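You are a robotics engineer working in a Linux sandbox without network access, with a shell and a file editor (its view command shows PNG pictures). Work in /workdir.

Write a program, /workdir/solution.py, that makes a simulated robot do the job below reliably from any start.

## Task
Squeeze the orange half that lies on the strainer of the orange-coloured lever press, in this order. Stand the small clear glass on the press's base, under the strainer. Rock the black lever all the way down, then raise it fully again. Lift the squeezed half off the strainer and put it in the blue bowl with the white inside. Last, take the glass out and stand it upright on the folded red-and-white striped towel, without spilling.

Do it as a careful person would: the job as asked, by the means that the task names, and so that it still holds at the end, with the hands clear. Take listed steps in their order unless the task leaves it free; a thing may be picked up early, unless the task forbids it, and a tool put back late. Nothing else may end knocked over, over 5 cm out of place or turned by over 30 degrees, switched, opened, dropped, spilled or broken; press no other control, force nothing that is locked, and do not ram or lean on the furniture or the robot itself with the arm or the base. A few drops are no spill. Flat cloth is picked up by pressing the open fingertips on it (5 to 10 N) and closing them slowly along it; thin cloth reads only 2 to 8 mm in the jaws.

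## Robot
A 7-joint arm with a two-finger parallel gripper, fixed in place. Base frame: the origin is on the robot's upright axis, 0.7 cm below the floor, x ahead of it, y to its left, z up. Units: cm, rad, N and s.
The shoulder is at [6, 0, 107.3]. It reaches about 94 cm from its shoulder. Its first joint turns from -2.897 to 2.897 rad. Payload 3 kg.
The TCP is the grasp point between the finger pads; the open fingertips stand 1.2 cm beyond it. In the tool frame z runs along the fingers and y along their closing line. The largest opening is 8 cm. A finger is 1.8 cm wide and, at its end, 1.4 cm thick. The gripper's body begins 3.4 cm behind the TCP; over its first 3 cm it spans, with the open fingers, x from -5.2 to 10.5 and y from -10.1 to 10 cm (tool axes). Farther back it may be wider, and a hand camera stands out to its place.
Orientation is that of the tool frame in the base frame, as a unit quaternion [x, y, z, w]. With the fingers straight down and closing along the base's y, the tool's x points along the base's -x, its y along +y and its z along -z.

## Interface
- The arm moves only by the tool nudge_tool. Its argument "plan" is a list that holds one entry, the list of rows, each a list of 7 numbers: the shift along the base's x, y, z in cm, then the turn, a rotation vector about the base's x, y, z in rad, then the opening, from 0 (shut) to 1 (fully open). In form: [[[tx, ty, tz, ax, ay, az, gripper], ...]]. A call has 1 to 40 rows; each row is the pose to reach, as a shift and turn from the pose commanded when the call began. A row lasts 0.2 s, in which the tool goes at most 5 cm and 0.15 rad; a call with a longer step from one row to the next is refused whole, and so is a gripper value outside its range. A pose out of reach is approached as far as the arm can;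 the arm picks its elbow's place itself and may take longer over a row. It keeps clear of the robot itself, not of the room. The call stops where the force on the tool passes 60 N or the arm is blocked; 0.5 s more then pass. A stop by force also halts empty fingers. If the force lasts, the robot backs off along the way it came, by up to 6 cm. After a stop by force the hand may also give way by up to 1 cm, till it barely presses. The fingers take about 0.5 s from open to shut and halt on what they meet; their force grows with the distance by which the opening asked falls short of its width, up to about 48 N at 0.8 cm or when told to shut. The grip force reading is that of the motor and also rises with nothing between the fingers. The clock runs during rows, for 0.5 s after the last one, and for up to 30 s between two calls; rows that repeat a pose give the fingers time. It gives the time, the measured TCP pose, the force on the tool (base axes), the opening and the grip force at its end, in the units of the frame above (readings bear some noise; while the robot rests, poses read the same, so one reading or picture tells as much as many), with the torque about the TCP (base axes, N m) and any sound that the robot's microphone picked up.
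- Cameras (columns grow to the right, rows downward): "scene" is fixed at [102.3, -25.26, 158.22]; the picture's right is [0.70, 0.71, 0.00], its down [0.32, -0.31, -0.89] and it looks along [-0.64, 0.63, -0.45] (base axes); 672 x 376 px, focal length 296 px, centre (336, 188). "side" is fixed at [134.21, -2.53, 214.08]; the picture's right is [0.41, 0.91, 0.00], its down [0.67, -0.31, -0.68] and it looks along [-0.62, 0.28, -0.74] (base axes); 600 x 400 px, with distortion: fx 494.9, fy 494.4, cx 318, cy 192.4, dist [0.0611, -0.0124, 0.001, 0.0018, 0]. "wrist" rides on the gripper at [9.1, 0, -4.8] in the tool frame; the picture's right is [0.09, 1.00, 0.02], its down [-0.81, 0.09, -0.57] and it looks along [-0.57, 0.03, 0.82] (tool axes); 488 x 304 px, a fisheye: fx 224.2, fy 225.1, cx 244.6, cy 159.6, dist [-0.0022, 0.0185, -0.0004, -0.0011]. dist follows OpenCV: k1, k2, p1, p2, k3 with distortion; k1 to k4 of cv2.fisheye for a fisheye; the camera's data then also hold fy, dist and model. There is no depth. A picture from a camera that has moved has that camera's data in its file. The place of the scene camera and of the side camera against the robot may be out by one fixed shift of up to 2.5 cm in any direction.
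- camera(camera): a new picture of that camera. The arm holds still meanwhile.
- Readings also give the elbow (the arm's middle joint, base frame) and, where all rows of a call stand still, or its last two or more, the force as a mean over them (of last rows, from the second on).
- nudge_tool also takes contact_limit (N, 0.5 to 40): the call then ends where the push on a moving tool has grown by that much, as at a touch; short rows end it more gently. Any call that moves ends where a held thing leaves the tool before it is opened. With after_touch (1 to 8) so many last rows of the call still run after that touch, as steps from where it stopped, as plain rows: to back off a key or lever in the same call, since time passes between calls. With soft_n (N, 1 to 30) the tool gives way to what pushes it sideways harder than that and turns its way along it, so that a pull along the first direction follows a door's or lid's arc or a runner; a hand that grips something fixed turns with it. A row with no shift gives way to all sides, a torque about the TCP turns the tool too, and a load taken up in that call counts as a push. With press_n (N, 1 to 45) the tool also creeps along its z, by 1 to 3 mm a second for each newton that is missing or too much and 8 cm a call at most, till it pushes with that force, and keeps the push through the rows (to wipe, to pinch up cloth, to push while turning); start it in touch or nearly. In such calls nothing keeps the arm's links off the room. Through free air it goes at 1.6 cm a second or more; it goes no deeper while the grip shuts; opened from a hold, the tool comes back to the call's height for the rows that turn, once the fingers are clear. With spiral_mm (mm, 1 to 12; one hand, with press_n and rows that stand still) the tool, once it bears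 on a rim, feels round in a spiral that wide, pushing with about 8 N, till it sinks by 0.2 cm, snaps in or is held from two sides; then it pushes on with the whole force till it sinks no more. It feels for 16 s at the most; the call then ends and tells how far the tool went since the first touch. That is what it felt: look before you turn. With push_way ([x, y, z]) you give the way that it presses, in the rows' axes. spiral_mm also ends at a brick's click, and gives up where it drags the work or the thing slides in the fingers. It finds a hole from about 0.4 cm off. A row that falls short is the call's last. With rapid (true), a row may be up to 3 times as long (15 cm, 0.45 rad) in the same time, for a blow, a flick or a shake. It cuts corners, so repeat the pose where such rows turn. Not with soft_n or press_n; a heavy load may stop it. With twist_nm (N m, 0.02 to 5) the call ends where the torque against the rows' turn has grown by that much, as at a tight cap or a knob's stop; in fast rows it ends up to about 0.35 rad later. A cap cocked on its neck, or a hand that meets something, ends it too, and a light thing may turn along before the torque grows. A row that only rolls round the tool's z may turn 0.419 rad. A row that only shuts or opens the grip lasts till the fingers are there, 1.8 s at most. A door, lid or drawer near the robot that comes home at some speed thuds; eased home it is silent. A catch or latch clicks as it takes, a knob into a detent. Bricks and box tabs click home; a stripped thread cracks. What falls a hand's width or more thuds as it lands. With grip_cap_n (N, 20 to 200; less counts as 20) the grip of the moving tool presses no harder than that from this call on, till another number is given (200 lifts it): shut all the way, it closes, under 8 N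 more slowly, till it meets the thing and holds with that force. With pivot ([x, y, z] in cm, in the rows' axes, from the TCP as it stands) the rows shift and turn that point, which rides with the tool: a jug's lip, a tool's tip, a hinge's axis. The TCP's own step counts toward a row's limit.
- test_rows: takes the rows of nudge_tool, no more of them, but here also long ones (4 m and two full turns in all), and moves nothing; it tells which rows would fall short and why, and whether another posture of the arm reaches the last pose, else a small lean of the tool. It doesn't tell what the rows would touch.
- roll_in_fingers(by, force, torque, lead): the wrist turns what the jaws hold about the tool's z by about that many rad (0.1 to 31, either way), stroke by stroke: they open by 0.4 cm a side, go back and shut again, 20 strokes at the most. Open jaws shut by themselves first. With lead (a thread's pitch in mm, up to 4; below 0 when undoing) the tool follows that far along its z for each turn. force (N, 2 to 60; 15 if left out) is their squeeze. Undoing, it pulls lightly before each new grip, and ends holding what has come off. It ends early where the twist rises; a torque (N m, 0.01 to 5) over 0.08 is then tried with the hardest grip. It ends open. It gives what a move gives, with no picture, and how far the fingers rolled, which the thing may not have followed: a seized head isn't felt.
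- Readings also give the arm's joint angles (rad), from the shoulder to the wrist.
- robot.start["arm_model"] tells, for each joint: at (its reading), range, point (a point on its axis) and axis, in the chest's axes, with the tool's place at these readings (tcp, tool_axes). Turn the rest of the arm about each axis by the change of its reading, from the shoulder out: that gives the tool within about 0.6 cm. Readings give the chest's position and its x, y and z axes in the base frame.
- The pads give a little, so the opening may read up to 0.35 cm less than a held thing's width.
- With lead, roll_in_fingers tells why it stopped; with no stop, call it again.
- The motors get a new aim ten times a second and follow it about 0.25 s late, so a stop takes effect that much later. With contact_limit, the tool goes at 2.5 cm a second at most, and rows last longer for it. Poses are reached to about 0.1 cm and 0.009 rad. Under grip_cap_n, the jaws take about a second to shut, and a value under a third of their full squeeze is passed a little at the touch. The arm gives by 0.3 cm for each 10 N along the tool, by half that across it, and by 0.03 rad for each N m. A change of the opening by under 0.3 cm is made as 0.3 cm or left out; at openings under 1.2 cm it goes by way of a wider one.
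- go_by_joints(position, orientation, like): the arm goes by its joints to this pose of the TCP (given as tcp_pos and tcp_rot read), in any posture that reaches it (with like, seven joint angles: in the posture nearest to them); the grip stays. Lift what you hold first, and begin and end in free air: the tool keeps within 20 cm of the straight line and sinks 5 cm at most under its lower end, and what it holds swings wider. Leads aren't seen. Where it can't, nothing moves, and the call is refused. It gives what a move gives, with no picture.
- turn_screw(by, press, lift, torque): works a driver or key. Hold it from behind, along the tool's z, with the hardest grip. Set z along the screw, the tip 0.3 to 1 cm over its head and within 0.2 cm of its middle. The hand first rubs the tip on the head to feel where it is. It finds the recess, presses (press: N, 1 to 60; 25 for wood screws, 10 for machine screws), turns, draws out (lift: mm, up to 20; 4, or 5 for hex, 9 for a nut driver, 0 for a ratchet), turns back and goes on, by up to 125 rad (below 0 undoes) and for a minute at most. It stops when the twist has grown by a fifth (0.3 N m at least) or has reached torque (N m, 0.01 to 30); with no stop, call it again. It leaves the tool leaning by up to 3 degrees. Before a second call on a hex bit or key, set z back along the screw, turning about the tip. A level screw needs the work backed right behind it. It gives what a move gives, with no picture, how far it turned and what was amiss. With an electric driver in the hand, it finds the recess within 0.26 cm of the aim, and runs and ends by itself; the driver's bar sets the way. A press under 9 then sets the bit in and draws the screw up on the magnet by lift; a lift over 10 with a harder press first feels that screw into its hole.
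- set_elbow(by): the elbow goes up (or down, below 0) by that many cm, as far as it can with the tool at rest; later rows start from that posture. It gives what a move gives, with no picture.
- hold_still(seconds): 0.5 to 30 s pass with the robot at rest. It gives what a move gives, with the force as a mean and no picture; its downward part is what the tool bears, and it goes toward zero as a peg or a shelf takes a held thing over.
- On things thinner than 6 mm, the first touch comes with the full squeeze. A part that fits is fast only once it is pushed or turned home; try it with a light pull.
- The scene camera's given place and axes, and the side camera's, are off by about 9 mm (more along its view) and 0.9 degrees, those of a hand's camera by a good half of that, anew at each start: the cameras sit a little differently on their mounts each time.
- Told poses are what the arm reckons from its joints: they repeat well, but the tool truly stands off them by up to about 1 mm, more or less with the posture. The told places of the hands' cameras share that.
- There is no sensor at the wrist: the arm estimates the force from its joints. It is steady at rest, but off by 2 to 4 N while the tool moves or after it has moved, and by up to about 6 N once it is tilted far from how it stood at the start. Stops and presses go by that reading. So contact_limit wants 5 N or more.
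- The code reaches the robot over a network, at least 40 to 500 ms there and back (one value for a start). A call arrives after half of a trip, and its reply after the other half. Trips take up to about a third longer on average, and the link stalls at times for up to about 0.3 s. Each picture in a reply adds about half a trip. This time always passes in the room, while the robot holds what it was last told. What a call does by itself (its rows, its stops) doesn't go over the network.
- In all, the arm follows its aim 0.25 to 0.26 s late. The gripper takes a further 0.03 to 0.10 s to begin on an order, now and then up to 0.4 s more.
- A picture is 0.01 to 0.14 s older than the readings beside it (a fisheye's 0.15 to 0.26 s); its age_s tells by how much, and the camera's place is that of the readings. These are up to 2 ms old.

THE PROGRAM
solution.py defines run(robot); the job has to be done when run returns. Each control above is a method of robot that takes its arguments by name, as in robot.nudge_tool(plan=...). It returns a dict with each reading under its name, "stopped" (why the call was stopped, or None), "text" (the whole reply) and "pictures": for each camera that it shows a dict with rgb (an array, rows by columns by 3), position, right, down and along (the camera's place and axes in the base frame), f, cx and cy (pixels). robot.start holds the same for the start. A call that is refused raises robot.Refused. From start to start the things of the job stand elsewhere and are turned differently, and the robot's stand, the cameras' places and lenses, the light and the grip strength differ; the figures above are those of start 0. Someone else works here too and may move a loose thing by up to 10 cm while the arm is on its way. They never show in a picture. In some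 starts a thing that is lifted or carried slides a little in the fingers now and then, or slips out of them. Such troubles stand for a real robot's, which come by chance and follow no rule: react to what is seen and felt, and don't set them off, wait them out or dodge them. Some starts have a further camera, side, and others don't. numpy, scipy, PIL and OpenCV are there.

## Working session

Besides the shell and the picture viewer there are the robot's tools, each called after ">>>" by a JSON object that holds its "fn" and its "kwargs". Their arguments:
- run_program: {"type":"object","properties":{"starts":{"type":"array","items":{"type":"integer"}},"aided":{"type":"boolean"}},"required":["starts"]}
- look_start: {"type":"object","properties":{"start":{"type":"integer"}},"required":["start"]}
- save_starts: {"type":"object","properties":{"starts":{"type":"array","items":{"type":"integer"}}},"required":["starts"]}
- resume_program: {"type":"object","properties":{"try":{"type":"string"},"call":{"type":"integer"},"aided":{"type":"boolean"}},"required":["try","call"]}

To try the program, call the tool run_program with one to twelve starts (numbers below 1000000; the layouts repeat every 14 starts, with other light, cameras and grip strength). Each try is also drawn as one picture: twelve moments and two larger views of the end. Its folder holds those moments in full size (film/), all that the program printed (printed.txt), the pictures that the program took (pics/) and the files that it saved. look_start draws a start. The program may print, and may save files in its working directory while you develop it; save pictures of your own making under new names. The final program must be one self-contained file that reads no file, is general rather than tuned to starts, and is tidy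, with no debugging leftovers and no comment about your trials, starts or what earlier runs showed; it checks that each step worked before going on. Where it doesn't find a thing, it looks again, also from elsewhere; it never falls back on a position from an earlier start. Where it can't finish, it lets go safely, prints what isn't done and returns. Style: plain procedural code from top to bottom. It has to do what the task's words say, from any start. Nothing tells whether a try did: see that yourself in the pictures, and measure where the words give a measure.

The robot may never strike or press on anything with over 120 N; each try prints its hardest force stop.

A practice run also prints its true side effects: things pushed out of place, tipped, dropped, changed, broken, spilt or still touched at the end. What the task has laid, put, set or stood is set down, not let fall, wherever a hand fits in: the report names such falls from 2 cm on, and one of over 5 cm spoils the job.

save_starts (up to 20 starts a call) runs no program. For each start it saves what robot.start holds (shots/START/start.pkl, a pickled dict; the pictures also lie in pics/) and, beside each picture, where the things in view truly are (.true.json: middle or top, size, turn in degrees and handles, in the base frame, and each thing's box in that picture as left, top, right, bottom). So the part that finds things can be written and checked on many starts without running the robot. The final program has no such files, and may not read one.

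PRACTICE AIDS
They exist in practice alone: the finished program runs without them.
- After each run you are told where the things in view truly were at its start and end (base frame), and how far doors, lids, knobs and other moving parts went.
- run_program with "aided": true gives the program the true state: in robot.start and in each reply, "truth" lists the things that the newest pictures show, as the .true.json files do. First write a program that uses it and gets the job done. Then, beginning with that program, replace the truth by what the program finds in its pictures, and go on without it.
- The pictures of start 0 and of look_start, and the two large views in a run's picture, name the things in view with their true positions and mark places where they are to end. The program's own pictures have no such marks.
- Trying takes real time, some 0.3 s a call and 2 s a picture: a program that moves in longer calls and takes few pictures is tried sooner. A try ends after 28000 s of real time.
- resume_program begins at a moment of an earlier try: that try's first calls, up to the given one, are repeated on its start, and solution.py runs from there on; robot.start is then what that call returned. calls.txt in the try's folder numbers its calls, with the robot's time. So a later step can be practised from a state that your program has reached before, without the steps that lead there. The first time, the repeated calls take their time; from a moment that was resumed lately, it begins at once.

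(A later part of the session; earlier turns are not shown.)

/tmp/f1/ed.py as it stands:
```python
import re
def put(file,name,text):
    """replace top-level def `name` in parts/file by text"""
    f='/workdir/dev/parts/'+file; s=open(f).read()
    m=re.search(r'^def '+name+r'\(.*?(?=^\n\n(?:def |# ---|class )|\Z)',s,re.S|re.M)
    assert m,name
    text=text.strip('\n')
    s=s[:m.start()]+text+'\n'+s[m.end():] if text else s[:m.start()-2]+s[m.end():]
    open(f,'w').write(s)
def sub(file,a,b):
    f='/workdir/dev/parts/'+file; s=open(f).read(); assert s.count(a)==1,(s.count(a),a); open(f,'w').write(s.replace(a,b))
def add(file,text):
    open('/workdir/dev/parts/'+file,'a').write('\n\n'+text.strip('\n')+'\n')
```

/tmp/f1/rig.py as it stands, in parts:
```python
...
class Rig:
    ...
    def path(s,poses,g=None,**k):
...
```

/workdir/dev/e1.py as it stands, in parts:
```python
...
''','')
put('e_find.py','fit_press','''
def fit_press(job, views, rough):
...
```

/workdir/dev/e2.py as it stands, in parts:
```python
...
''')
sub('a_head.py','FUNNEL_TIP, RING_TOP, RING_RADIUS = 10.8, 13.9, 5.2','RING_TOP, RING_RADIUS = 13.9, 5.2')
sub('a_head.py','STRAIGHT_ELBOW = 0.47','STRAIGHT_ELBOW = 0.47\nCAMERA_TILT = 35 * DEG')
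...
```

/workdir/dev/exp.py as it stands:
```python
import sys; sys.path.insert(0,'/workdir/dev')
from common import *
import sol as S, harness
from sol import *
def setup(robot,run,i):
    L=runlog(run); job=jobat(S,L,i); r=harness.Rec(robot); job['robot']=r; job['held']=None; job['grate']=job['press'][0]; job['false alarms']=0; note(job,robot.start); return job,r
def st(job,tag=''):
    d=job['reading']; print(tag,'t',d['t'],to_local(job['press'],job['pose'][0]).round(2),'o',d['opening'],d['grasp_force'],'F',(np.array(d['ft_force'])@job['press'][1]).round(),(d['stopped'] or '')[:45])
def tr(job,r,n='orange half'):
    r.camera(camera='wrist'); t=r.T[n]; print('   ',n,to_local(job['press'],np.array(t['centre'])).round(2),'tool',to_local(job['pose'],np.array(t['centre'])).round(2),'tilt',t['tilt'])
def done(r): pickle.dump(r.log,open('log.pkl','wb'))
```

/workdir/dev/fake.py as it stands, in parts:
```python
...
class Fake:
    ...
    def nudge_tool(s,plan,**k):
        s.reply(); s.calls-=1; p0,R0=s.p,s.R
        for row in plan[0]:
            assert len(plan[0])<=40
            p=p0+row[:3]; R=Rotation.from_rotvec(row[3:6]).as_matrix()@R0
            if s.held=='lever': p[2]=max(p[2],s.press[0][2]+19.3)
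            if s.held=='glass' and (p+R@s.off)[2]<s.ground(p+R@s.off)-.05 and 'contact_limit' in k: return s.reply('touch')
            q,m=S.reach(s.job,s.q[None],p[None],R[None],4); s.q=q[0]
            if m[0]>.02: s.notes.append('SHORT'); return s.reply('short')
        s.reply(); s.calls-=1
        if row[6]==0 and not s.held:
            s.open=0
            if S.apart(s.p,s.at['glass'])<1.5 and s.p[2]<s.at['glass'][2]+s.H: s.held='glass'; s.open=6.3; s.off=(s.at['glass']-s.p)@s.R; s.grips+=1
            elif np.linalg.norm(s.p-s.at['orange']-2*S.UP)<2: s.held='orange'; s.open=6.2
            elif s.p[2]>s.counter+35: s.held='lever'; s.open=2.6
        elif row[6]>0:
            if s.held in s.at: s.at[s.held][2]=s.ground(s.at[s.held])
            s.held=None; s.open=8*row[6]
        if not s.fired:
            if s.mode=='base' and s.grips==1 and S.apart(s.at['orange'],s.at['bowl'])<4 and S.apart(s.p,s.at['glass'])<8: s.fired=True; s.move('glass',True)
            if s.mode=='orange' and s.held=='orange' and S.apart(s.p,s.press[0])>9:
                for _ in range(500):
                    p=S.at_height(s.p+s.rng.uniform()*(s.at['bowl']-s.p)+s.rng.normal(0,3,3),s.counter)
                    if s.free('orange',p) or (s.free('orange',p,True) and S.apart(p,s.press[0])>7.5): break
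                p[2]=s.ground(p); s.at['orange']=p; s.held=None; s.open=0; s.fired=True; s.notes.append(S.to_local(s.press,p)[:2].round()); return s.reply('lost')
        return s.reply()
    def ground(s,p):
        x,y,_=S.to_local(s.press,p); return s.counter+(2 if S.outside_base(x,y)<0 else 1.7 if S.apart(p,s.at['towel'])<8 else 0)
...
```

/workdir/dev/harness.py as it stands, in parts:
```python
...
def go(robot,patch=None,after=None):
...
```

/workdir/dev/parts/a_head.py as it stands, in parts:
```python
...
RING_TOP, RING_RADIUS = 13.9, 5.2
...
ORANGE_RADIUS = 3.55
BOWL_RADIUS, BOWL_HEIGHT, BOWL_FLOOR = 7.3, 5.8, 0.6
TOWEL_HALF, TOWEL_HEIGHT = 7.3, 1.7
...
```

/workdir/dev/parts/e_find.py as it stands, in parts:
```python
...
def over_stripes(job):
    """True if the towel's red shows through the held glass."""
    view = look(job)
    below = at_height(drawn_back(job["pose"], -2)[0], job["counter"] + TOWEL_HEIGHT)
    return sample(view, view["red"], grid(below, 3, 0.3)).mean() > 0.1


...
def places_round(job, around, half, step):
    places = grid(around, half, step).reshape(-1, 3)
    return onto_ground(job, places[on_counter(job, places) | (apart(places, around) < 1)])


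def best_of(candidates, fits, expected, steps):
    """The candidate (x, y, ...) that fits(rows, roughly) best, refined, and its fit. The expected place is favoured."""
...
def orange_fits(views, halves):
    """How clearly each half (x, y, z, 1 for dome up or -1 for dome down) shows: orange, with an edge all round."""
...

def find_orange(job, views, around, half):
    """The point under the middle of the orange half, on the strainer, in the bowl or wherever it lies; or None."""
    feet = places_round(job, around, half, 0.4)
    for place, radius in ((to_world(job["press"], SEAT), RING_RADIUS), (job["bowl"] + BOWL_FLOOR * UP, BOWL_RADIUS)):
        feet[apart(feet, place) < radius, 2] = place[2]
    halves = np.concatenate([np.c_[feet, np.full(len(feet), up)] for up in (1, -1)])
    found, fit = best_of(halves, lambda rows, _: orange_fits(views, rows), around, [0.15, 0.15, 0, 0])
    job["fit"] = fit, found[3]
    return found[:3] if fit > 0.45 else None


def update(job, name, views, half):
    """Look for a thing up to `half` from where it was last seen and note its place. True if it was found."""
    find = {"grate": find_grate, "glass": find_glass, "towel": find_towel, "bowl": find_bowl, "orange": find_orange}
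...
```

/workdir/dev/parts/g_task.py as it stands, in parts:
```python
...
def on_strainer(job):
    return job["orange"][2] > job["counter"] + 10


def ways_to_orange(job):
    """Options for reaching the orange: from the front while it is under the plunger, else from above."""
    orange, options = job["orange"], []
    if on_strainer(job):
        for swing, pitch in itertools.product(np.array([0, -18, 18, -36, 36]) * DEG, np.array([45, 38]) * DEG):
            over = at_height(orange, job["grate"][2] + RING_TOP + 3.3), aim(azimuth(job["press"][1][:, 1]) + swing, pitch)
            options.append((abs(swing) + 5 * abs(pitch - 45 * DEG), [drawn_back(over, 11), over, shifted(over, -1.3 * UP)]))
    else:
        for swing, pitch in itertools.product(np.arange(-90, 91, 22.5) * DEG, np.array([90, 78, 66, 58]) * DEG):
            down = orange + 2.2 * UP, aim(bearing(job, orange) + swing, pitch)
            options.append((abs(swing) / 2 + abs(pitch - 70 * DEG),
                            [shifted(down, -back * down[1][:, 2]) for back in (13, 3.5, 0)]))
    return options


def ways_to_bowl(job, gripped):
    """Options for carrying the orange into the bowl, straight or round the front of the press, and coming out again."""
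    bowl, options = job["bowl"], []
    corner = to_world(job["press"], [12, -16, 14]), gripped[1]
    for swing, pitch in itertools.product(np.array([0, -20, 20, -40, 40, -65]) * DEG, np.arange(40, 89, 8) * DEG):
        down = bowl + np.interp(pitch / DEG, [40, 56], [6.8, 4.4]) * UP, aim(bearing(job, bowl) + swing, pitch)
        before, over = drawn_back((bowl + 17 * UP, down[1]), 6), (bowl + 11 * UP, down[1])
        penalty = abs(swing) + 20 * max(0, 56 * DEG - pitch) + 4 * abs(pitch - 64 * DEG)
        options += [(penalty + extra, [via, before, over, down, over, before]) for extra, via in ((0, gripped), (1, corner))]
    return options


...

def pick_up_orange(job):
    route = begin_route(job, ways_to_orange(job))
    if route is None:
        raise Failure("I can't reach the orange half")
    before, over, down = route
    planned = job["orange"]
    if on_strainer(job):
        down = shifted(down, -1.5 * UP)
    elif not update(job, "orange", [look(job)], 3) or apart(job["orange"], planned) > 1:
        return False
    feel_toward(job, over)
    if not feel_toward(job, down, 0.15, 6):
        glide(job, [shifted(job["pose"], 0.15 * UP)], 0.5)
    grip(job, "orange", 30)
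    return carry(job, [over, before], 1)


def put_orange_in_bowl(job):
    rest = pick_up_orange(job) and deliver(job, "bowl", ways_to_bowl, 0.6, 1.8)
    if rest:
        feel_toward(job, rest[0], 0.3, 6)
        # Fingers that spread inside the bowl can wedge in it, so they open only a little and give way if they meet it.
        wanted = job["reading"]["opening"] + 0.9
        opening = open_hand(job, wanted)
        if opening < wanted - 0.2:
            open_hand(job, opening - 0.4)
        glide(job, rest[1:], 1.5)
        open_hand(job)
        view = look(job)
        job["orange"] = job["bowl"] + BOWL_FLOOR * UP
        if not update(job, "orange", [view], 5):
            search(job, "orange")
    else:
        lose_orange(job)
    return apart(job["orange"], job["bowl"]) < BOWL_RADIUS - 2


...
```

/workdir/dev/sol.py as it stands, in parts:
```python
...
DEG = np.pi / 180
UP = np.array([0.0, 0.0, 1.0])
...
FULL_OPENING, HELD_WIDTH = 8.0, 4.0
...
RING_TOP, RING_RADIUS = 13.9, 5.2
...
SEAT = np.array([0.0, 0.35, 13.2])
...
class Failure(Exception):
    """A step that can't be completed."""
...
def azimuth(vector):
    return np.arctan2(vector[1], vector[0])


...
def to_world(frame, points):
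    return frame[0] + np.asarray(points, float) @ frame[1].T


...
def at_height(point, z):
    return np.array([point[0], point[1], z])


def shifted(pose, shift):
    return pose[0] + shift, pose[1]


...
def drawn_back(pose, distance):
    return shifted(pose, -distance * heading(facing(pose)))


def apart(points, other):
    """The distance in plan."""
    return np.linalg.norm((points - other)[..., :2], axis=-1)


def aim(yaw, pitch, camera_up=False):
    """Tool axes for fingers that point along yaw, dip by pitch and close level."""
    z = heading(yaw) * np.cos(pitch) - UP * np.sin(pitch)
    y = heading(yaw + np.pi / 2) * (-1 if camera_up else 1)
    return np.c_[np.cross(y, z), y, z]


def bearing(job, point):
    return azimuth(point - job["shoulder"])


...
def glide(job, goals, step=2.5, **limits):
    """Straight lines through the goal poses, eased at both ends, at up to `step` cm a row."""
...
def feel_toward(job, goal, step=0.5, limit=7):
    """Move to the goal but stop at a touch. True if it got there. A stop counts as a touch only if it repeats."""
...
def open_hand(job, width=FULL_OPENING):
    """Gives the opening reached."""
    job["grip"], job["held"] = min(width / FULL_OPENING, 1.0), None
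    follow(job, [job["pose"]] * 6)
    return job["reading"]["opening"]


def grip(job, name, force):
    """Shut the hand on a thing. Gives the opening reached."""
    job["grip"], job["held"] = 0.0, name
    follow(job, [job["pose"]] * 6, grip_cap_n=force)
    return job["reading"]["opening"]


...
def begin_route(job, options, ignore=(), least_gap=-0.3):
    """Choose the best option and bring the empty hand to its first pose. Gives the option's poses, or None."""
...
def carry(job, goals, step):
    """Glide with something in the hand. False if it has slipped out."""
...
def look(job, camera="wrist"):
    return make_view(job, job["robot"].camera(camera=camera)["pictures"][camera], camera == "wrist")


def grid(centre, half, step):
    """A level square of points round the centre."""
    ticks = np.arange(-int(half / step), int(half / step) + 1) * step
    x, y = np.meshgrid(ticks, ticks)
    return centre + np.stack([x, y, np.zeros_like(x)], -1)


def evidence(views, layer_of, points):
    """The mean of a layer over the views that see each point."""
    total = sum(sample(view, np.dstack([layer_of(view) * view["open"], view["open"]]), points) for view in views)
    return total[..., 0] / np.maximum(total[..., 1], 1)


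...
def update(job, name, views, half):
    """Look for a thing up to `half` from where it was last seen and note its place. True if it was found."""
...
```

```bash
cd /workdir/dev; export OMP_NUM_THREADS=1 OPENBLAS_NUM_THREADS=1
cat > e3.py <<'E'
from ed import *
put('g_task.py','ways_to_orange','''
def ways_to_orange(job):
    """Options for reaching the orange: from the front while it is under the plunger, else from above."""
    orange, options = job["orange"], []
    if on_strainer(job):
        for swing, pitch in itertools.product(np.array([0, -18, 18, -36, 36]) * DEG, np.array([45, 38]) * DEG):
            over = at_height(orange, job["grate"][2] + RING_TOP + 3.3), aim(azimuth(job["press"][1][:, 1]) + swing, pitch)
            options.append((abs(swing) + 5 * abs(pitch - 45 * DEG), [drawn_back(over, 11), over, shifted(over, -1.3 * UP)]))
    else:
        for swing, pitch in itertools.product(np.arange(-90, 91, 22.5) * DEG, np.array([90, 78, 66, 58]) * DEG):
            down = orange + 2.6 * UP, aim(bearing(job, orange) + swing, pitch)
            options.append((abs(swing) / 2 + 3 * abs(pitch - 76 * DEG),
                            [shifted(down, -back * down[1][:, 2]) for back in (13, 3.5, 0)]))
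    return options
''')
sub('g_task.py','np.interp(pitch / DEG, [40, 56], [6.8, 4.4])','np.interp(pitch / DEG, [40, 48, 56], [6.1, 4.7, 3.9])')
put('g_task.py','pick_up_orange','''
def rest_orange_on_ring(job):
    """In the strainer the fingers reach only the dome's slope. With the half on the front of the ring, they reach its rim."""
    start = job["pose"]
    if grip(job, "orange", 30) > HELD_WIDTH:
        carry(job, [shifted(drawn_back(start, back), 1.2 * UP) for back in (0, 3.6)], 0.7)
        feel_toward(job, shifted(drawn_back(start, 3.6), 0.65 * UP), 0.15, 6)
        open_hand(job)
        feel_toward(job, shifted(drawn_back(start, 4.2), -0.55 * UP), 0.15, 6)


def pick_up_orange(job):
    seat = to_world(job["press"], SEAT)
    seated = on_strainer(job) and apart(job["orange"], seat) < 1.8
    planned = job["orange"] = seat if seated else job["orange"]
    route = begin_route(job, ways_to_orange(job))
    if route is None:
        raise Failure("I can't reach the orange half")
    before, over, down = route
    if not on_strainer(job) and (not update(job, "orange", [look(job)], 3) or apart(job["orange"], planned) > 1):
        return False
    feel_toward(job, over)
    if not feel_toward(job, shifted(down, -1.2 * UP), 0.15, 6):
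        glide(job, [shifted(job["pose"], 0.1 * UP)], 0.5)
    if seated:
        rest_orange_on_ring(job)
    grip(job, "orange", 30)
    return carry(job, [(at_height(job["pose"][0], over[0][2]), over[1]), before], 1.2)
''')
sub('g_task.py','wanted = job["reading"]["opening"] + 0.9','wanted = job["reading"]["opening"] + 0.6')
E
python3 e3.py; ./build.sh; cat > wrap.py <<'E'
import sys
sys.path.insert(0,'/workdir/dev')
import harness
def run(robot): harness.go(robot,harness.watch,harness.peek)
E
cp wrap.py ../solution.py; python3 fake.py none 0 3; python3 pics.py 11.18 3 34 36 40 42 104 105 106 107 108 109 110 111 112 113 114 115 116; python3 show.py 11.18 30 42 | cut -c1-150
```

```text
none 0 L 0 Stopped: I can't reach the orange half 1 86 cpu 8
  opt 35 at 1.5 miss 0.0 (-2.2, 'strainer', 30) [ 0.17  1.16  1.11  1.04 -0.41  1.33 -1.48] way True (3.3, 'strainer', 32)
  now [-0.29  0.35  1.11  1.63 -0.28  1.29 -0.55] (9.2, 'trunk', 0)
none 1 L 1 Stopped: I can't reach the orange half 1 82 cpu 6
  opt 19 at 1.5 miss 0.0 (-2.2, 'strainer', 30) [-0.5   0.43  0.67  2.06 -0.85  0.24  0.62] way True (4.7, 'strainer', 32)
  now [ 1.28 -0.4  -1.05  2.07 -0.31  1.22 -0.49] (8.9, 'trunk', 0)
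none 2 L 2 Stopped: I can't reach the orange half 1 83 cpu 6
  opt 19 at 1.5 miss 0.0 (-2.2, 'strainer', 30) [-0.42  0.42 -0.66  2.1   0.88  0.21 -0.65] way True (4.9, 'strainer', 31)
  now [-0.18 -0.43 -1.04  2.15 -0.34  1.16 -0.52] (8.6, 'trunk', 0)
none 0 of 3
30 stand_gla:1020>pick_up_g:989 go p [-36.4 -31.1  17.2] yp -27 10 F [ 3 -1 -3] o 8.0 
31 stand_gla:1020>pick_up_g:989 nu p [-36.5 -31.   17.2] yp -27 10 F [ 3 -2 -4] o 8.0 
32 stand_gla:1020>pick_up_g:994 nu p [-36.5 -31.1  17.2] yp -26 10 F [ 2 -1 -3] o 8.0 
33 stand_gla:1020>pick_up_g:996 cam wrist  juice [-30.9 -20.    2.2]t0 orange[-0.1  0.1 14.9]t0
34 stand_gla:1020>pick_up_g:994 nu p [-35.7 -29.3  10.2] yp -27 10 F [ 3  0 -3] o 8.0 
35 stand_gla:1020>pick_up_g:996 cam wrist  juice [-23.5 -21.1   2.2]t0 orange[-0.1  0.1 14.9]t0
36 stand_gla:1020>pick_up_g:1005 nu p [-35.7 -29.4  10.2] yp -27 10 F [ 3  0 -3] o 8.0 
37 stand_gla:1020>pick_up_g:1005 cam wrist  juice [-22.5 -21.3   2.2]t0 orange[-0.1  0.1 14.9]t0
38 stand_gla:1020>pick_up_g:1005 nu p [-36.4 -31.1  17.2] yp -27 10 F [ 3 -1 -4] o 8.0 
39 stand_gla:1020>pick_up_g:1005 cam wrist  juice [-22.5 -21.3   2.2]t0 orange[-0.1  0.1 14.9]t0
40 stand_gla:1020>pick_up_g:989 go p [-32.3 -29.2  17.2] yp -51 10 F [ 4 -1 -4] o 8.0 
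41 stand_gla:1020>pick_up_g:989 nu p [-32.3 -29.2  17.2] yp -51 10 F [ 4 -1 -4] o 8.0 
42 stand_gla:1020>pick_up_g:994 nu p [-32.3 -29.3  17.2] yp -50 10 F [ 4 -1 -4] o 8.0 
```

View /workdir/dev/z.png

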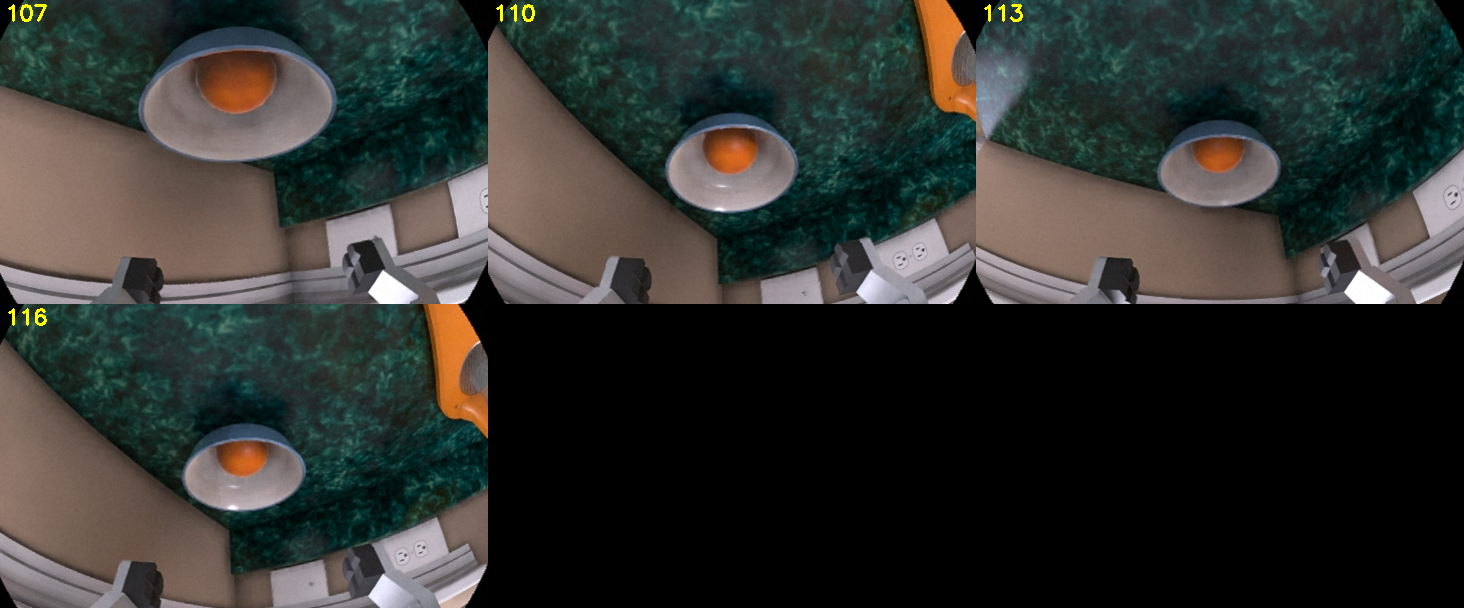

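```bash
cd /workdir/dev; export OMP_NUM_THREADS=1 OPENBLAS_NUM_THREADS=1; cat > e4.py <<'E'
from ed import *
put('e_find.py','find_orange','''
def find_orange(job, views, around, half):
    """The point under the middle of the orange half, in the bowl, on the strainer or wherever it lies; or None."""
    job["fit"] = evidence(views, lambda view: view["orange"], grid(job["bowl"] + 3.5 * UP, 2.5, 0.25)).mean()
    if evidence(views, lambda view: view["orange"], grid(job["bowl"] + 3.5 * UP, 2.5, 0.25)).mean() > 0.4:
        return job["bowl"]
    feet, seat = places_round(job, around, half, 0.4), to_world(job["press"], SEAT)
    feet[apart(feet, seat) < RING_RADIUS, 2] = seat[2]
    halves = np.concatenate([np.c_[feet, np.full(len(feet), up)] for up in (1, -1)])
    found, fit = best_of(halves, lambda rows, _: orange_fits(views, rows), around, [0.15, 0.15, 0, 0])
    job["fit"] = fit, found[3]
    return found[:3] if fit > 0.45 else None
''')
sub('g_task.py','''        view = look(job)
        job["orange"] = job["bowl"] + BOWL_FLOOR * UP
        if not update(job, "orange", [view], 5):
''','''        job["orange"] = job["bowl"]
        if not update(job, "orange", [look(job)], 5):
''')
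sub('a_head.py','BOWL_RADIUS, BOWL_HEIGHT, BOWL_FLOOR = 7.3, 5.8, 0.6','BOWL_RADIUS, BOWL_HEIGHT = 7.3, 5.8')
s=open('fake.py').read()
s=s.replace("if s.held in s.at: s.at[s.held][2]=s.ground(s.at[s.held])","if s.held in s.at and (s.held=='glass' or S.apart(s.p,s.press[0])>5): s.at[s.held][2]=s.ground(s.at[s.held])")
open('fake.py','w').write(s)
E
python3 e4.py; ./build.sh; python3 fake.py none 0 2
```

```text
none 2 of 2
```

>>> {"fn": "run_program", "kwargs": {"starts": [14,15,16,19,20,21,22,23,24,25,27,32], "aided": true}}

```text
start 14: the program ran to its end; ended at 356 s after 167 calls; force stops 0; side effects: none; picture: runs/017_start14/film.png
truly, at the start (base frame, cm): juice glass middle [19.5, 40.1, 96.5], turned -15.0 degrees; citrus press stand top [55.4, 60.9, 94.1], turned 6.0 degrees; citrus press lever middle [55.3, 62.0, 124.8], turned to -62.0 degrees (shut -62.0, open 0.0); orange half middle [55.4, 61.2, 109.0], turned 96.0 degrees; cereal bowl middle [76.3, 29.8, 95.1], turned -45.0 degrees; folded tea towel middle [21.7, 74.6, 92.9], turned -128.0 degrees
truly, at the end (base frame, cm): juice glass middle [22.4, 74.2, 98.2], turned 35.0 degrees; citrus press stand top [55.4, 60.8, 94.1], turned 6.0 degrees; citrus press lever middle [55.3, 62.0, 124.8], turned to -62.0 degrees (shut -62.0, open 0.0); orange half middle [76.4, 30.1, 94.4], turned 24.0 degrees; cereal bowl middle [76.3, 29.9, 95.1], turned -45.0 degrees; folded tea towel middle [21.7, 74.6, 92.9], turned -128.0 degrees; outlet reset button middle [5.4, 89.1, 114.3], slid to -0.0 (shut 0.0, open 0.2); outlet test button middle [3.7, 89.2, 114.3], slid to -0.0 (shut 0.0, open 0.2)
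truly, parts that move: citrus press lever turns from -62 (shut) to 0 (open) degrees: -62 at the start, -62 to 0 on the way, -62 at the end; dishwasher start button slides from 0 (shut) to 3 (open) mm: -0 at the start, -0 to -0 on the way, -0 at the end; flatware drawer slides from 0 (shut) to 440 (open) mm: 0 at the start, 0 to 0 on the way, 0 at the end; dishwasher cycle button slides from 0 (shut) to 3 (open) mm: -0 at the start, -0 to -0 on the way, -0 at the end; outlet reset button slides from 0 (shut) to 2 (open) mm: -0 at the start, -0 to -0 on the way, -0 at the end; outlet test button slides from 0 (shut) to 2 (open) mm: -0 at the start, -0 to -0 on the way, -0 at the end
Done.
cpu 31

start 15: the program ran to its end; ended at 291 s after 147 calls; force stops 0; side effects: orange half was let fall 2 cm into its place; picture: runs/017_start15/film.png
truly, at the start (base frame, cm): juice glass middle [77.2, 28.9, 95.4], turned 159.0 degrees; citrus press stand top [75.8, 13.5, 93.0], turned -95.0 degrees; citrus press lever middle [76.9, 13.4, 123.8], turned to -62.0 degrees (shut -62.0, open 0.0); orange half middle [76.1, 13.4, 108.0], turned -5.0 degrees; cereal bowl middle [84.1, -8.0, 94.0], turned 4.0 degrees; folded tea towel middle [77.8, 45.4, 91.9], turned 175.0 degrees
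truly, at the end (base frame, cm): juice glass middle [77.3, 45.2, 97.0], turned 172.0 degrees; citrus press stand top [75.8, 13.5, 93.0], turned -95.0 degrees; citrus press lever middle [76.9, 13.4, 123.8], turned to -62.0 degrees (shut -62.0, open 0.0); orange half middle [84.2, -7.8, 93.4], turned 13.0 degrees; cereal bowl middle [84.1, -8.0, 94.0], turned 4.0 degrees; folded tea towel middle [77.8, 45.4, 91.9], turned 175.0 degrees; citrus press middle [70.1, 14.0, 102.4], turned -95.0 degrees; dishwasher cycle button middle [45.4, 43.9, 80.7], slid to -0.0 (shut 0.0, open 0.3); dishwasher start button middle [45.7, 31.9, 80.7], slid to -0.0 (shut 0.0, open 0.3); outlet reset button middle [107.9, 56.2, 113.2], slid to -0.0 (shut 0.0, open 0.2)
truly, parts that move: citrus press lever turns from -62 (shut) to 0 (open) degrees: -62 at the start, -62 to 0 on the way, -62 at the end; dishwasher start button slides from 0 (shut) to 3 (open) mm: -0 at the start, -0 to -0 on the way, -0 at the end; flatware drawer slides from 0 (shut) to 440 (open) mm: 0 at the start, 0 to 0 on the way, 0 at the end; dishwasher cycle button slides from 0 (shut) to 3 (open) mm: -0 at the start, -0 to -0 on the way, -0 at the end; outlet reset button slides from 0 (shut) to 2 (open) mm: -0 at the start, -0 to -0 on the way, -0 at the end; outlet test button slides from 0 (shut) to 2 (open) mm: -0 at the start, -0 to -0 on the way, -0 at the end
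Done.
cpu 28

start 16: the program ran to its end; ended at 40 s after 7 calls; force stops 0; side effects: none; picture: runs/017_start16/film.png
truly, at the start (base frame, cm): juice glass middle [61.0, -30.8, 94.7], turned -61.0 degrees; citrus press stand top [35.9, -63.3, 92.4], turned -145.0 degrees; citrus press lever middle [36.5, -64.3, 123.2], turned to -62.0 degrees (shut -62.0, open 0.0); orange half middle [36.1, -63.6, 107.4], turned -55.0 degrees; cereal bowl middle [16.7, -72.0, 93.4], turned -26.0 degrees; folded tea towel middle [70.3, -42.5, 91.3], turned -70.0 degrees
truly, at the end (base frame, cm): juice glass middle [61.0, -30.8, 94.7], turned -61.0 degrees; citrus press stand top [35.9, -63.3, 92.4], turned -145.0 degrees; citrus press lever middle [36.5, -64.3, 123.2], turned to -62.0 degrees (shut -62.0, open 0.0); orange half middle [36.1, -63.6, 107.4], turned -55.0 degrees; cereal bowl middle [16.7, -72.0, 93.4], turned -26.0 degrees; folded tea towel middle [70.3, -42.5, 91.3], turned -70.0 degrees
truly, parts that move: citrus press lever turns from -62 (shut) to 0 (open) degrees: -62 at the start, -62 to -62 on the way, -62 at the end
Stopped: it didn't work in 6 attempts. Not done: finding the other things, standing the glass under the strainer, rocking the lever, putting the orange half in the bowl, standing the glass on the towel.
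cpu 31

start 19: the program ran to its end; ended at 273 s after 132 calls; force stops 0; side effects: none; picture: runs/017_start19/film.png
truly, at the start (base frame, cm): juice glass middle [63.2, -27.0, 94.9], turned -125.0 degrees; citrus press stand top [55.2, -48.7, 92.4], turned -139.0 degrees; citrus press lever middle [55.9, -49.6, 123.2], turned to -62.0 degrees (shut -62.0, open 0.0); orange half middle [55.4, -49.0, 107.4], turned -49.0 degrees; cereal bowl middle [31.2, -69.9, 93.4], turned 70.0 degrees; folded tea towel middle [86.0, -33.7, 91.3], turned -92.0 degrees
truly, at the end (base frame, cm): juice glass middle [85.3, -33.0, 96.6], turned -111.0 degrees; citrus press stand top [55.2, -48.7, 92.4], turned -139.0 degrees; citrus press lever middle [55.9, -49.6, 123.2], turned to -62.0 degrees (shut -62.0, open 0.0); orange half middle [31.2, -69.9, 92.8], turned -109.0 degrees; cereal bowl middle [31.2, -69.9, 93.4], turned 70.0 degrees; folded tea towel middle [86.0, -33.7, 91.3], turned -92.0 degrees; citrus press middle [51.4, -44.4, 101.8], turned -139.0 degrees; outlet reset button middle [117.6, -23.7, 112.6], slid to -0.0 (shut 0.0, open 0.2); outlet test button middle [118.7, -22.4, 112.6], slid to -0.0 (shut 0.0, open 0.2)
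truly, parts that move: citrus press lever turns from -62 (shut) to 0 (open) degrees: -62 at the start, -62 to -0 on the way, -62 at the end; flatware drawer slides from 0 (shut) to 440 (open) mm: 0 at the start, 0 to 0 on the way, 0 at the end; outlet reset button slides from 0 (shut) to 2 (open) mm: -0 at the start, -0 to -0 on the way, -0 at the end; outlet test button slides from 0 (shut) to 2 (open) mm: -0 at the start, -0 to -0 on the way, -0 at the end
Done.
cpu 26

start 20: the program ran to its end; ended at 352 s after 198 calls; force stops 0; side effects: none; picture: runs/017_start20/film.png
truly, at the start (base frame, cm): juice glass middle [30.8, 23.4, 96.0], turned -166.0 degrees; citrus press stand top [61.4, 30.0, 93.8], turned -31.0 degrees; citrus press lever middle [62.0, 31.0, 124.5], turned to -62.0 degrees (shut -62.0, open 0.0); orange half middle [61.6, 30.3, 108.7], turned 59.0 degrees; cereal bowl middle [80.4, 14.7, 94.8], turned -50.0 degrees; folded tea towel middle [44.5, 58.1, 92.6], turned -179.0 degrees
truly, at the end (base frame, cm): juice glass middle [30.8, 23.4, 96.0], turned -166.0 degrees; citrus press stand top [61.4, 30.0, 93.8], turned -31.0 degrees; citrus press lever middle [62.0, 31.0, 124.5], turned to -62.0 degrees (shut -62.0, open 0.0); orange half middle [61.6, 30.3, 108.7], turned 59.0 degrees; cereal bowl middle [80.4, 14.7, 94.8], turned -50.0 degrees; folded tea towel middle [44.5, 58.1, 92.6], turned -179.0 degrees; dishwasher cycle button middle [17.2, 28.4, 81.4], slid to -0.0 (shut 0.0, open 0.3); dishwasher start button middle [26.6, 20.9, 81.4], slid to -0.0 (shut 0.0, open 0.3)
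truly, parts that move: citrus press lever turns from -62 (shut) to 0 (open) degrees: -62 at the start, -62 to -62 on the way, -62 at the end; dishwasher start button slides from 0 (shut) to 3 (open) mm: -0 at the start, -0 to -0 on the way, -0 at the end; dishwasher cycle button slides from 0 (shut) to 3 (open) mm: -0 at the start, -0 to -0 on the way, -0 at the end; flatware drawer slides from 0 (shut) to 440 (open) mm: 0 at the start, 0 to 0 on the way, 0 at the end; outlet reset button slides from 0 (shut) to 2 (open) mm: -0 at the start, -0 to -0 on the way, -0 at the end; outlet test button slides from 0 (shut) to 2 (open) mm: -0 at the start, -0 to -0 on the way, -0 at the end
Stopped: it didn't work in 6 attempts. Not done: finding the other things, standing the glass under the strainer, rocking the lever, putting the orange half in the bowl, standing the glass on the towel.
cpu 102

start 21: the program ran to its end; ended at 262 s after 162 calls; force stops 0; side effects: none; picture: runs/017_start21/film.png
truly, at the start (base frame, cm): juice glass middle [46.8, 9.5, 94.7], turned 1.0 degrees; citrus press stand top [75.4, -9.2, 92.5], turned -76.0 degrees; citrus press lever middle [76.5, -8.9, 123.3], turned to -62.0 degrees (shut -62.0, open 0.0); orange half middle [75.7, -9.1, 107.5], turned 14.0 degrees; cereal bowl middle [59.4, -33.9, 93.5], turned 101.0 degrees; folded tea towel middle [77.7, 23.1, 91.4], turned 31.0 degrees
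truly, at the end (base frame, cm): juice glass middle [46.8, 9.5, 94.7], turned 1.0 degrees; citrus press stand top [75.4, -9.2, 92.5], turned -76.0 degrees; citrus press lever middle [76.5, -8.9, 123.3], turned to -62.0 degrees (shut -62.0, open 0.0); orange half middle [75.7, -9.1, 107.5], turned 14.0 degrees; cereal bowl middle [59.4, -33.9, 93.5], turned 101.0 degrees; folded tea towel middle [77.7, 23.1, 91.4], turned 31.0 degrees; citrus press middle [69.9, -10.5, 101.9], turned -76.0 degrees
truly, parts that move: citrus press lever turns from -62 (shut) to 0 (open) degrees: -62 at the start, -62 to -62 on the way, -62 at the end; flatware drawer slides from 0 (shut) to 440 (open) mm: 0 at the start, 0 to 0 on the way, 0 at the end; dishwasher start button slides from 0 (shut) to 3 (open) mm: -0 at the start, -0 to -0 on the way, -0 at the end; dishwasher cycle button slides from 0 (shut) to 3 (open) mm: -0 at the start, -0 to -0 on the way, -0 at the end
Stopped: it didn't work in 6 attempts. Not done: finding the other things, standing the glass under the strainer, rocking the lever, putting the orange half in the bowl, standing the glass on the towel.
cpu 66

start 22: the program ran to its end; ended at 322 s after 140 calls; force stops 0; side effects: none; picture: runs/017_start22/film.png
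truly, at the start (base frame, cm): juice glass middle [7.6, 61.1, 96.2], turned 8.0 degrees; citrus press stand top [23.8, 45.2, 93.5], turned -34.0 degrees; citrus press lever middle [24.4, 46.2, 124.3], turned to -62.0 degrees (shut -62.0, open 0.0); orange half middle [23.9, 45.5, 108.5], turned 56.0 degrees; cereal bowl middle [42.6, 35.9, 94.5], turned 118.0 degrees; folded tea towel middle [-0.5, 80.7, 92.4], turned 150.0 degrees
truly, at the end (base frame, cm): juice glass middle [-0.1, 80.1, 97.8], turned 37.0 degrees; citrus press stand top [23.7, 45.2, 93.5], turned -34.0 degrees; citrus press lever middle [24.4, 46.2, 124.3], turned to -62.0 degrees (shut -62.0, open 0.0); orange half middle [42.3, 36.0, 93.9], turned 40.0 degrees; cereal bowl middle [42.5, 36.0, 94.5], turned 117.0 degrees; folded tea towel middle [-0.5, 80.7, 92.4], turned 150.0 degrees; citrus press middle [20.5, 40.5, 103.0], turned -34.0 degrees; outlet reset button middle [10.5, 108.4, 113.8], slid to -0.0 (shut 0.0, open 0.2); outlet test button middle [9.2, 109.5, 113.8], slid to -0.0 (shut 0.0, open 0.2)
truly, parts that move: citrus press lever turns from -62 (shut) to 0 (open) degrees: -62 at the start, -62 to 0 on the way, -62 at the end; dishwasher start button slides from 0 (shut) to 3 (open) mm: -0 at the start, -0 to -0 on the way, -0 at the end; dishwasher cycle button slides from 0 (shut) to 3 (open) mm: -0 at the start, -0 to -0 on the way, -0 at the end; flatware drawer slides from 0 (shut) to 440 (open) mm: 0 at the start, 0 to 0 on the way, 0 at the end; outlet reset button slides from 0 (shut) to 2 (open) mm: -0 at the start, -0 to -0 on the way, -0 at the end; outlet test button slides from 0 (shut) to 2 (open) mm: -0 at the start, -0 to -0 on the way, -0 at the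 end
Done.
cpu 26

start 23: the program ran to its end; ended at 269 s after 138 calls; force stops 0; side effects: none; picture: runs/017_start23/film.png
truly, at the start (base frame, cm): juice glass middle [34.0, 13.5, 95.1], turned 123.0 degrees; citrus press stand top [62.7, -15.4, 92.7], turned -93.0 degrees; citrus press lever middle [63.9, -15.5, 123.4], turned to -62.0 degrees (shut -62.0, open 0.0); orange half middle [63.0, -15.4, 107.6], turned -3.0 degrees; cereal bowl middle [59.3, -36.3, 93.7], turned -16.0 degrees; folded tea towel middle [71.6, 29.2, 91.5], turned -100.0 degrees
truly, at the end (base frame, cm): juice glass middle [70.8, 28.6, 96.8], turned -177.0 degrees; citrus press stand top [62.7, -15.4, 92.7], turned -93.0 degrees; citrus press lever middle [63.9, -15.5, 123.4], turned to -62.0 degrees (shut -62.0, open 0.0); orange half middle [59.5, -36.3, 93.0], turned -54.0 degrees; cereal bowl middle [59.3, -36.3, 93.7], turned -16.0 degrees; folded tea towel middle [71.6, 29.2, 91.5], turned -100.0 degrees; outlet reset button middle [88.0, 58.0, 112.9], slid to -0.0 (shut 0.0, open 0.2); outlet test button middle [87.8, 59.7, 112.9], slid to -0.0 (shut 0.0, open 0.2); dishwasher start button middle [27.8, 29.1, 80.3], slid to -0.0 (shut 0.0, open 0.3)
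truly, parts that move: citrus press lever turns from -62 (shut) to 0 (open) degrees: -62 at the start, -62 to 0 on the way, -62 at the end; flatware drawer slides from 0 (shut) to 440 (open) mm: 0 at the start, 0 to 0 on the way, 0 at the end; dishwasher start button slides from 0 (shut) to 3 (open) mm: -0 at the start, -0 to -0 on the way, -0 at the end; outlet reset button slides from 0 (shut) to 2 (open) mm: -0 at the start, -0 to -0 on the way, -0 at the end; outlet test button slides from 0 (shut) to 2 (open) mm: -0 at the start, -0 to -0 on the way, -0 at the end
Done.
cpu 29

start 24: the program ran to its end; ended at 260 s after 131 calls; force stops 0; side effects: none; picture: runs/017_start24/film.png
truly, at the start (base frame, cm): juice glass middle [64.7, -13.4, 96.2], turned -47.0 degrees; citrus press stand top [46.7, -45.4, 93.8], turned -156.0 degrees; citrus press lever middle [47.1, -46.5, 124.5], turned to -62.0 degrees (shut -62.0, open 0.0); orange half middle [46.8, -45.7, 108.8], turned -66.0 degrees; cereal bowl middle [23.8, -57.7, 94.8], turned 125.0 degrees; folded tea towel middle [81.8, -21.1, 92.7], turned -117.0 degrees
truly, at the end (base frame, cm): juice glass middle [81.2, -21.1, 97.9], turned -53.0 degrees; citrus press stand top [46.7, -45.4, 93.8], turned -156.0 degrees; citrus press lever middle [47.1, -46.5, 124.5], turned to -62.0 degrees (shut -62.0, open 0.0); orange half middle [23.9, -57.9, 94.2], turned -73.0 degrees; cereal bowl middle [23.8, -57.7, 94.8], turned 125.0 degrees; folded tea towel middle [81.8, -21.1, 92.7], turned -117.0 degrees
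truly, parts that move: citrus press lever turns from -62 (shut) to 0 (open) degrees: -62 at the start, -62 to 0 on the way, -62 at the end; flatware drawer slides from 0 (shut) to 440 (open) mm: 70.4 at the start, 70.4 to 70.4 on the way, 70.4 at the end; dishwasher start button slides from 0 (shut) to 3 (open) mm: -0 at the start, -0 to -0 on the way, -0 at the end; dishwasher cycle button slides from 0 (shut) to 3 (open) mm: -0 at the start, -0 to -0 on the way, -0 at the end; outlet reset button slides from 0 (shut) to 2 (open) mm: -0 at the start, -0 to -0 on the way, -0 at the end; outlet test button slides from 0 (shut) to 2 (open) mm: -0 at the start, -0 to -0 on the way, -0 at the end
Done.
cpu 27

start 25: the program ran to its end; ended at 276 s after 155 calls; force stops 0; side effects: orange half was let fall 2 cm into its place; picture: runs/017_start25/film.png
truly, at the start (base frame, cm): juice glass middle [47.3, 49.3, 96.2], turned 136.0 degrees; citrus press stand top [56.0, 9.5, 93.4], turned -84.0 degrees; citrus press lever middle [57.1, 9.7, 124.1], turned to -62.0 degrees (shut -62.0, open 0.0); orange half middle [56.3, 9.6, 108.4], turned 6.0 degrees; cereal bowl middle [45.6, -18.0, 94.4], turned 111.0 degrees; folded tea towel middle [76.2, 30.3, 92.3], turned 0.0 degrees
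truly, at the end (base frame, cm): juice glass middle [76.2, 30.1, 97.9], turned 115.0 degrees; citrus press stand top [56.0, 9.5, 93.4], turned -84.0 degrees; citrus press lever middle [57.1, 9.7, 124.1], turned to -62.0 degrees (shut -62.0, open 0.0); orange half middle [45.4, -18.0, 93.8], turned -61.0 degrees; cereal bowl middle [45.6, -18.1, 94.4], turned 111.0 degrees; folded tea towel middle [76.2, 30.3, 92.3], turned 0.0 degrees; citrus press middle [50.3, 8.9, 102.8], turned -84.0 degrees; outlet reset button middle [84.8, 71.0, 113.6], slid to -0.0 (shut 0.0, open 0.2); outlet test button middle [84.7, 72.7, 113.6], slid to -0.0 (shut 0.0, open 0.2)
truly, parts that move: citrus press lever turns from -62 (shut) to 0 (open) degrees: -62 at the start, -62 to 0 on the way, -62 at the end; flatware drawer slides from 0 (shut) to 440 (open) mm: 0 at the start, 0 to 0 on the way, 0 at the end; dishwasher start button slides from 0 (shut) to 3 (open) mm: -0 at the start, -0 to -0 on the way, -0 at the end; dishwasher cycle button slides from 0 (shut) to 3 (open) mm: -0 at the start, -0 to -0 on the way, -0 at the end; outlet reset button slides from 0 (shut) to 2 (open) mm: -0 at the start, -0 to -0 on the way, -0 at the end; outlet test button slides from 0 (shut) to 2 (open) mm: -0 at the start, -0 to -0 on the way, -0 at the end
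Done.
cpu 30

start 27: the program ran to its end; ended at 278 s after 135 calls; force stops 0; side effects: none; picture: runs/017_start27/film.png
truly, at the start (base frame, cm): juice glass middle [24.3, 37.7, 95.3], turned 159.0 degrees; citrus press stand top [60.2, 28.5, 92.8], turned -52.0 degrees; citrus press lever middle [61.1, 29.2, 123.6], turned to -62.0 degrees (shut -62.0, open 0.0); orange half middle [60.4, 28.7, 107.8], turned 38.0 degrees; cereal bowl middle [88.9, 11.6, 93.8], turned 48.0 degrees; folded tea towel middle [40.9, 52.1, 91.7], turned -113.0 degrees
truly, at the end (base frame, cm): juice glass middle [41.0, 52.0, 97.0], turned -169.0 degrees; citrus press stand top [60.0, 28.4, 92.8], turned -52.0 degrees; citrus press lever middle [61.0, 29.1, 123.6], turned to -62.0 degrees (shut -62.0, open 0.0); orange half middle [89.0, 11.5, 93.2], turned 29.0 degrees; cereal bowl middle [88.9, 11.6, 93.8], turned 48.0 degrees; folded tea towel middle [40.9, 52.1, 91.7], turned -113.0 degrees; outlet reset button middle [42.9, 85.1, 113.1], slid to -0.0 (shut 0.0, open 0.2); outlet test button middle [41.6, 86.2, 113.1], slid to -0.0 (shut 0.0, open 0.2); citrus press middle [55.5, 24.9, 102.3], turned -52.0 degrees
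truly, parts that move: citrus press lever turns from -62 (shut) to 0 (open) degrees: -62 at the start, -62 to 0 on the way, -62 at the end; flatware drawer slides from 0 (shut) to 440 (open) mm: 56.6 at the start, 56.6 to 56.6 on the way, 56.6 at the end; outlet reset button slides from 0 (shut) to 2 (open) mm: -0 at the start, -0 to -0 on the way, -0 at the end; outlet test button slides from 0 (shut) to 2 (open) mm: -0 at the start, -0 to -0 on the way, -0 at the end
Done.
cpu 28

start 32: the program ran to its end; ended at 317 s after 168 calls; force stops 0; side effects: none; picture: runs/017_start32/film.png
truly, at the start (base frame, cm): juice glass middle [65.7, -23.4, 94.9], turned -36.0 degrees; citrus press stand top [61.3, -59.8, 92.6], turned -129.0 degrees; citrus press lever middle [62.2, -60.5, 123.4], turned to -62.0 degrees (shut -62.0, open 0.0); orange half middle [61.5, -60.0, 107.6], turned -39.0 degrees; cereal bowl middle [33.6, -85.1, 93.6], turned -104.0 degrees; folded tea towel middle [88.0, -34.4, 91.5], turned 132.0 degrees
truly, at the end (base frame, cm): juice glass middle [87.3, -33.8, 96.6], turned -15.0 degrees; citrus press stand top [61.3, -59.8, 92.6], turned -129.0 degrees; citrus press lever middle [62.2, -60.5, 123.4], turned to -62.0 degrees (shut -62.0, open 0.0); orange half middle [34.0, -85.0, 93.0], turned -93.0 degrees; cereal bowl middle [34.0, -84.9, 93.6], turned -105.0 degrees; folded tea towel middle [88.0, -34.4, 91.5], turned 132.0 degrees; dishwasher start button middle [55.6, -13.7, 80.3], slid to -0.0 (shut 0.0, open 0.3); outlet reset button middle [114.6, -44.9, 112.9], slid to -0.0 (shut 0.0, open 0.2); outlet test button middle [115.8, -43.7, 112.9], slid to -0.0 (shut 0.0, open 0.2); citrus press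 middle [56.9, -56.2, 102.1], turned -129.0 degrees; side plate middle [111.5, -25.2, 141.4], turned -140.0 degrees; side plate middle [111.5, -25.2, 142.0], turned -138.0 degrees; side plate middle [111.5, -25.2, 142.6], turned -121.0 degrees; side plate middle [111.5, -25.2, 143.3], turned -104.0 degrees
truly, parts that move: citrus press lever turns from -62 (shut) to 0 (open) degrees: -62 at the start, -62 to 0 on the way, -62 at the end; dishwasher start button slides from 0 (shut) to 3 (open) mm: -0 at the start, -0 to -0 on the way, -0 at the end; flatware drawer slides from 0 (shut) to 440 (open) mm: 0 at the start, 0 to 0 on the way, 0 at the end; dishwasher cycle button slides from 0 (shut) to 3 (open) mm: -0 at the start, -0 to -0 on the way, -0 at the end; outlet reset button slides from 0 (shut) to 2 (open) mm: -0 at the start, -0 to -0 on the way, -0 at the end; outlet test button slides from 0 (shut) to 2 (open) mm: -0 at the start, -0 to -0 on the way, -0 at the end
Done.
cpu 49
```

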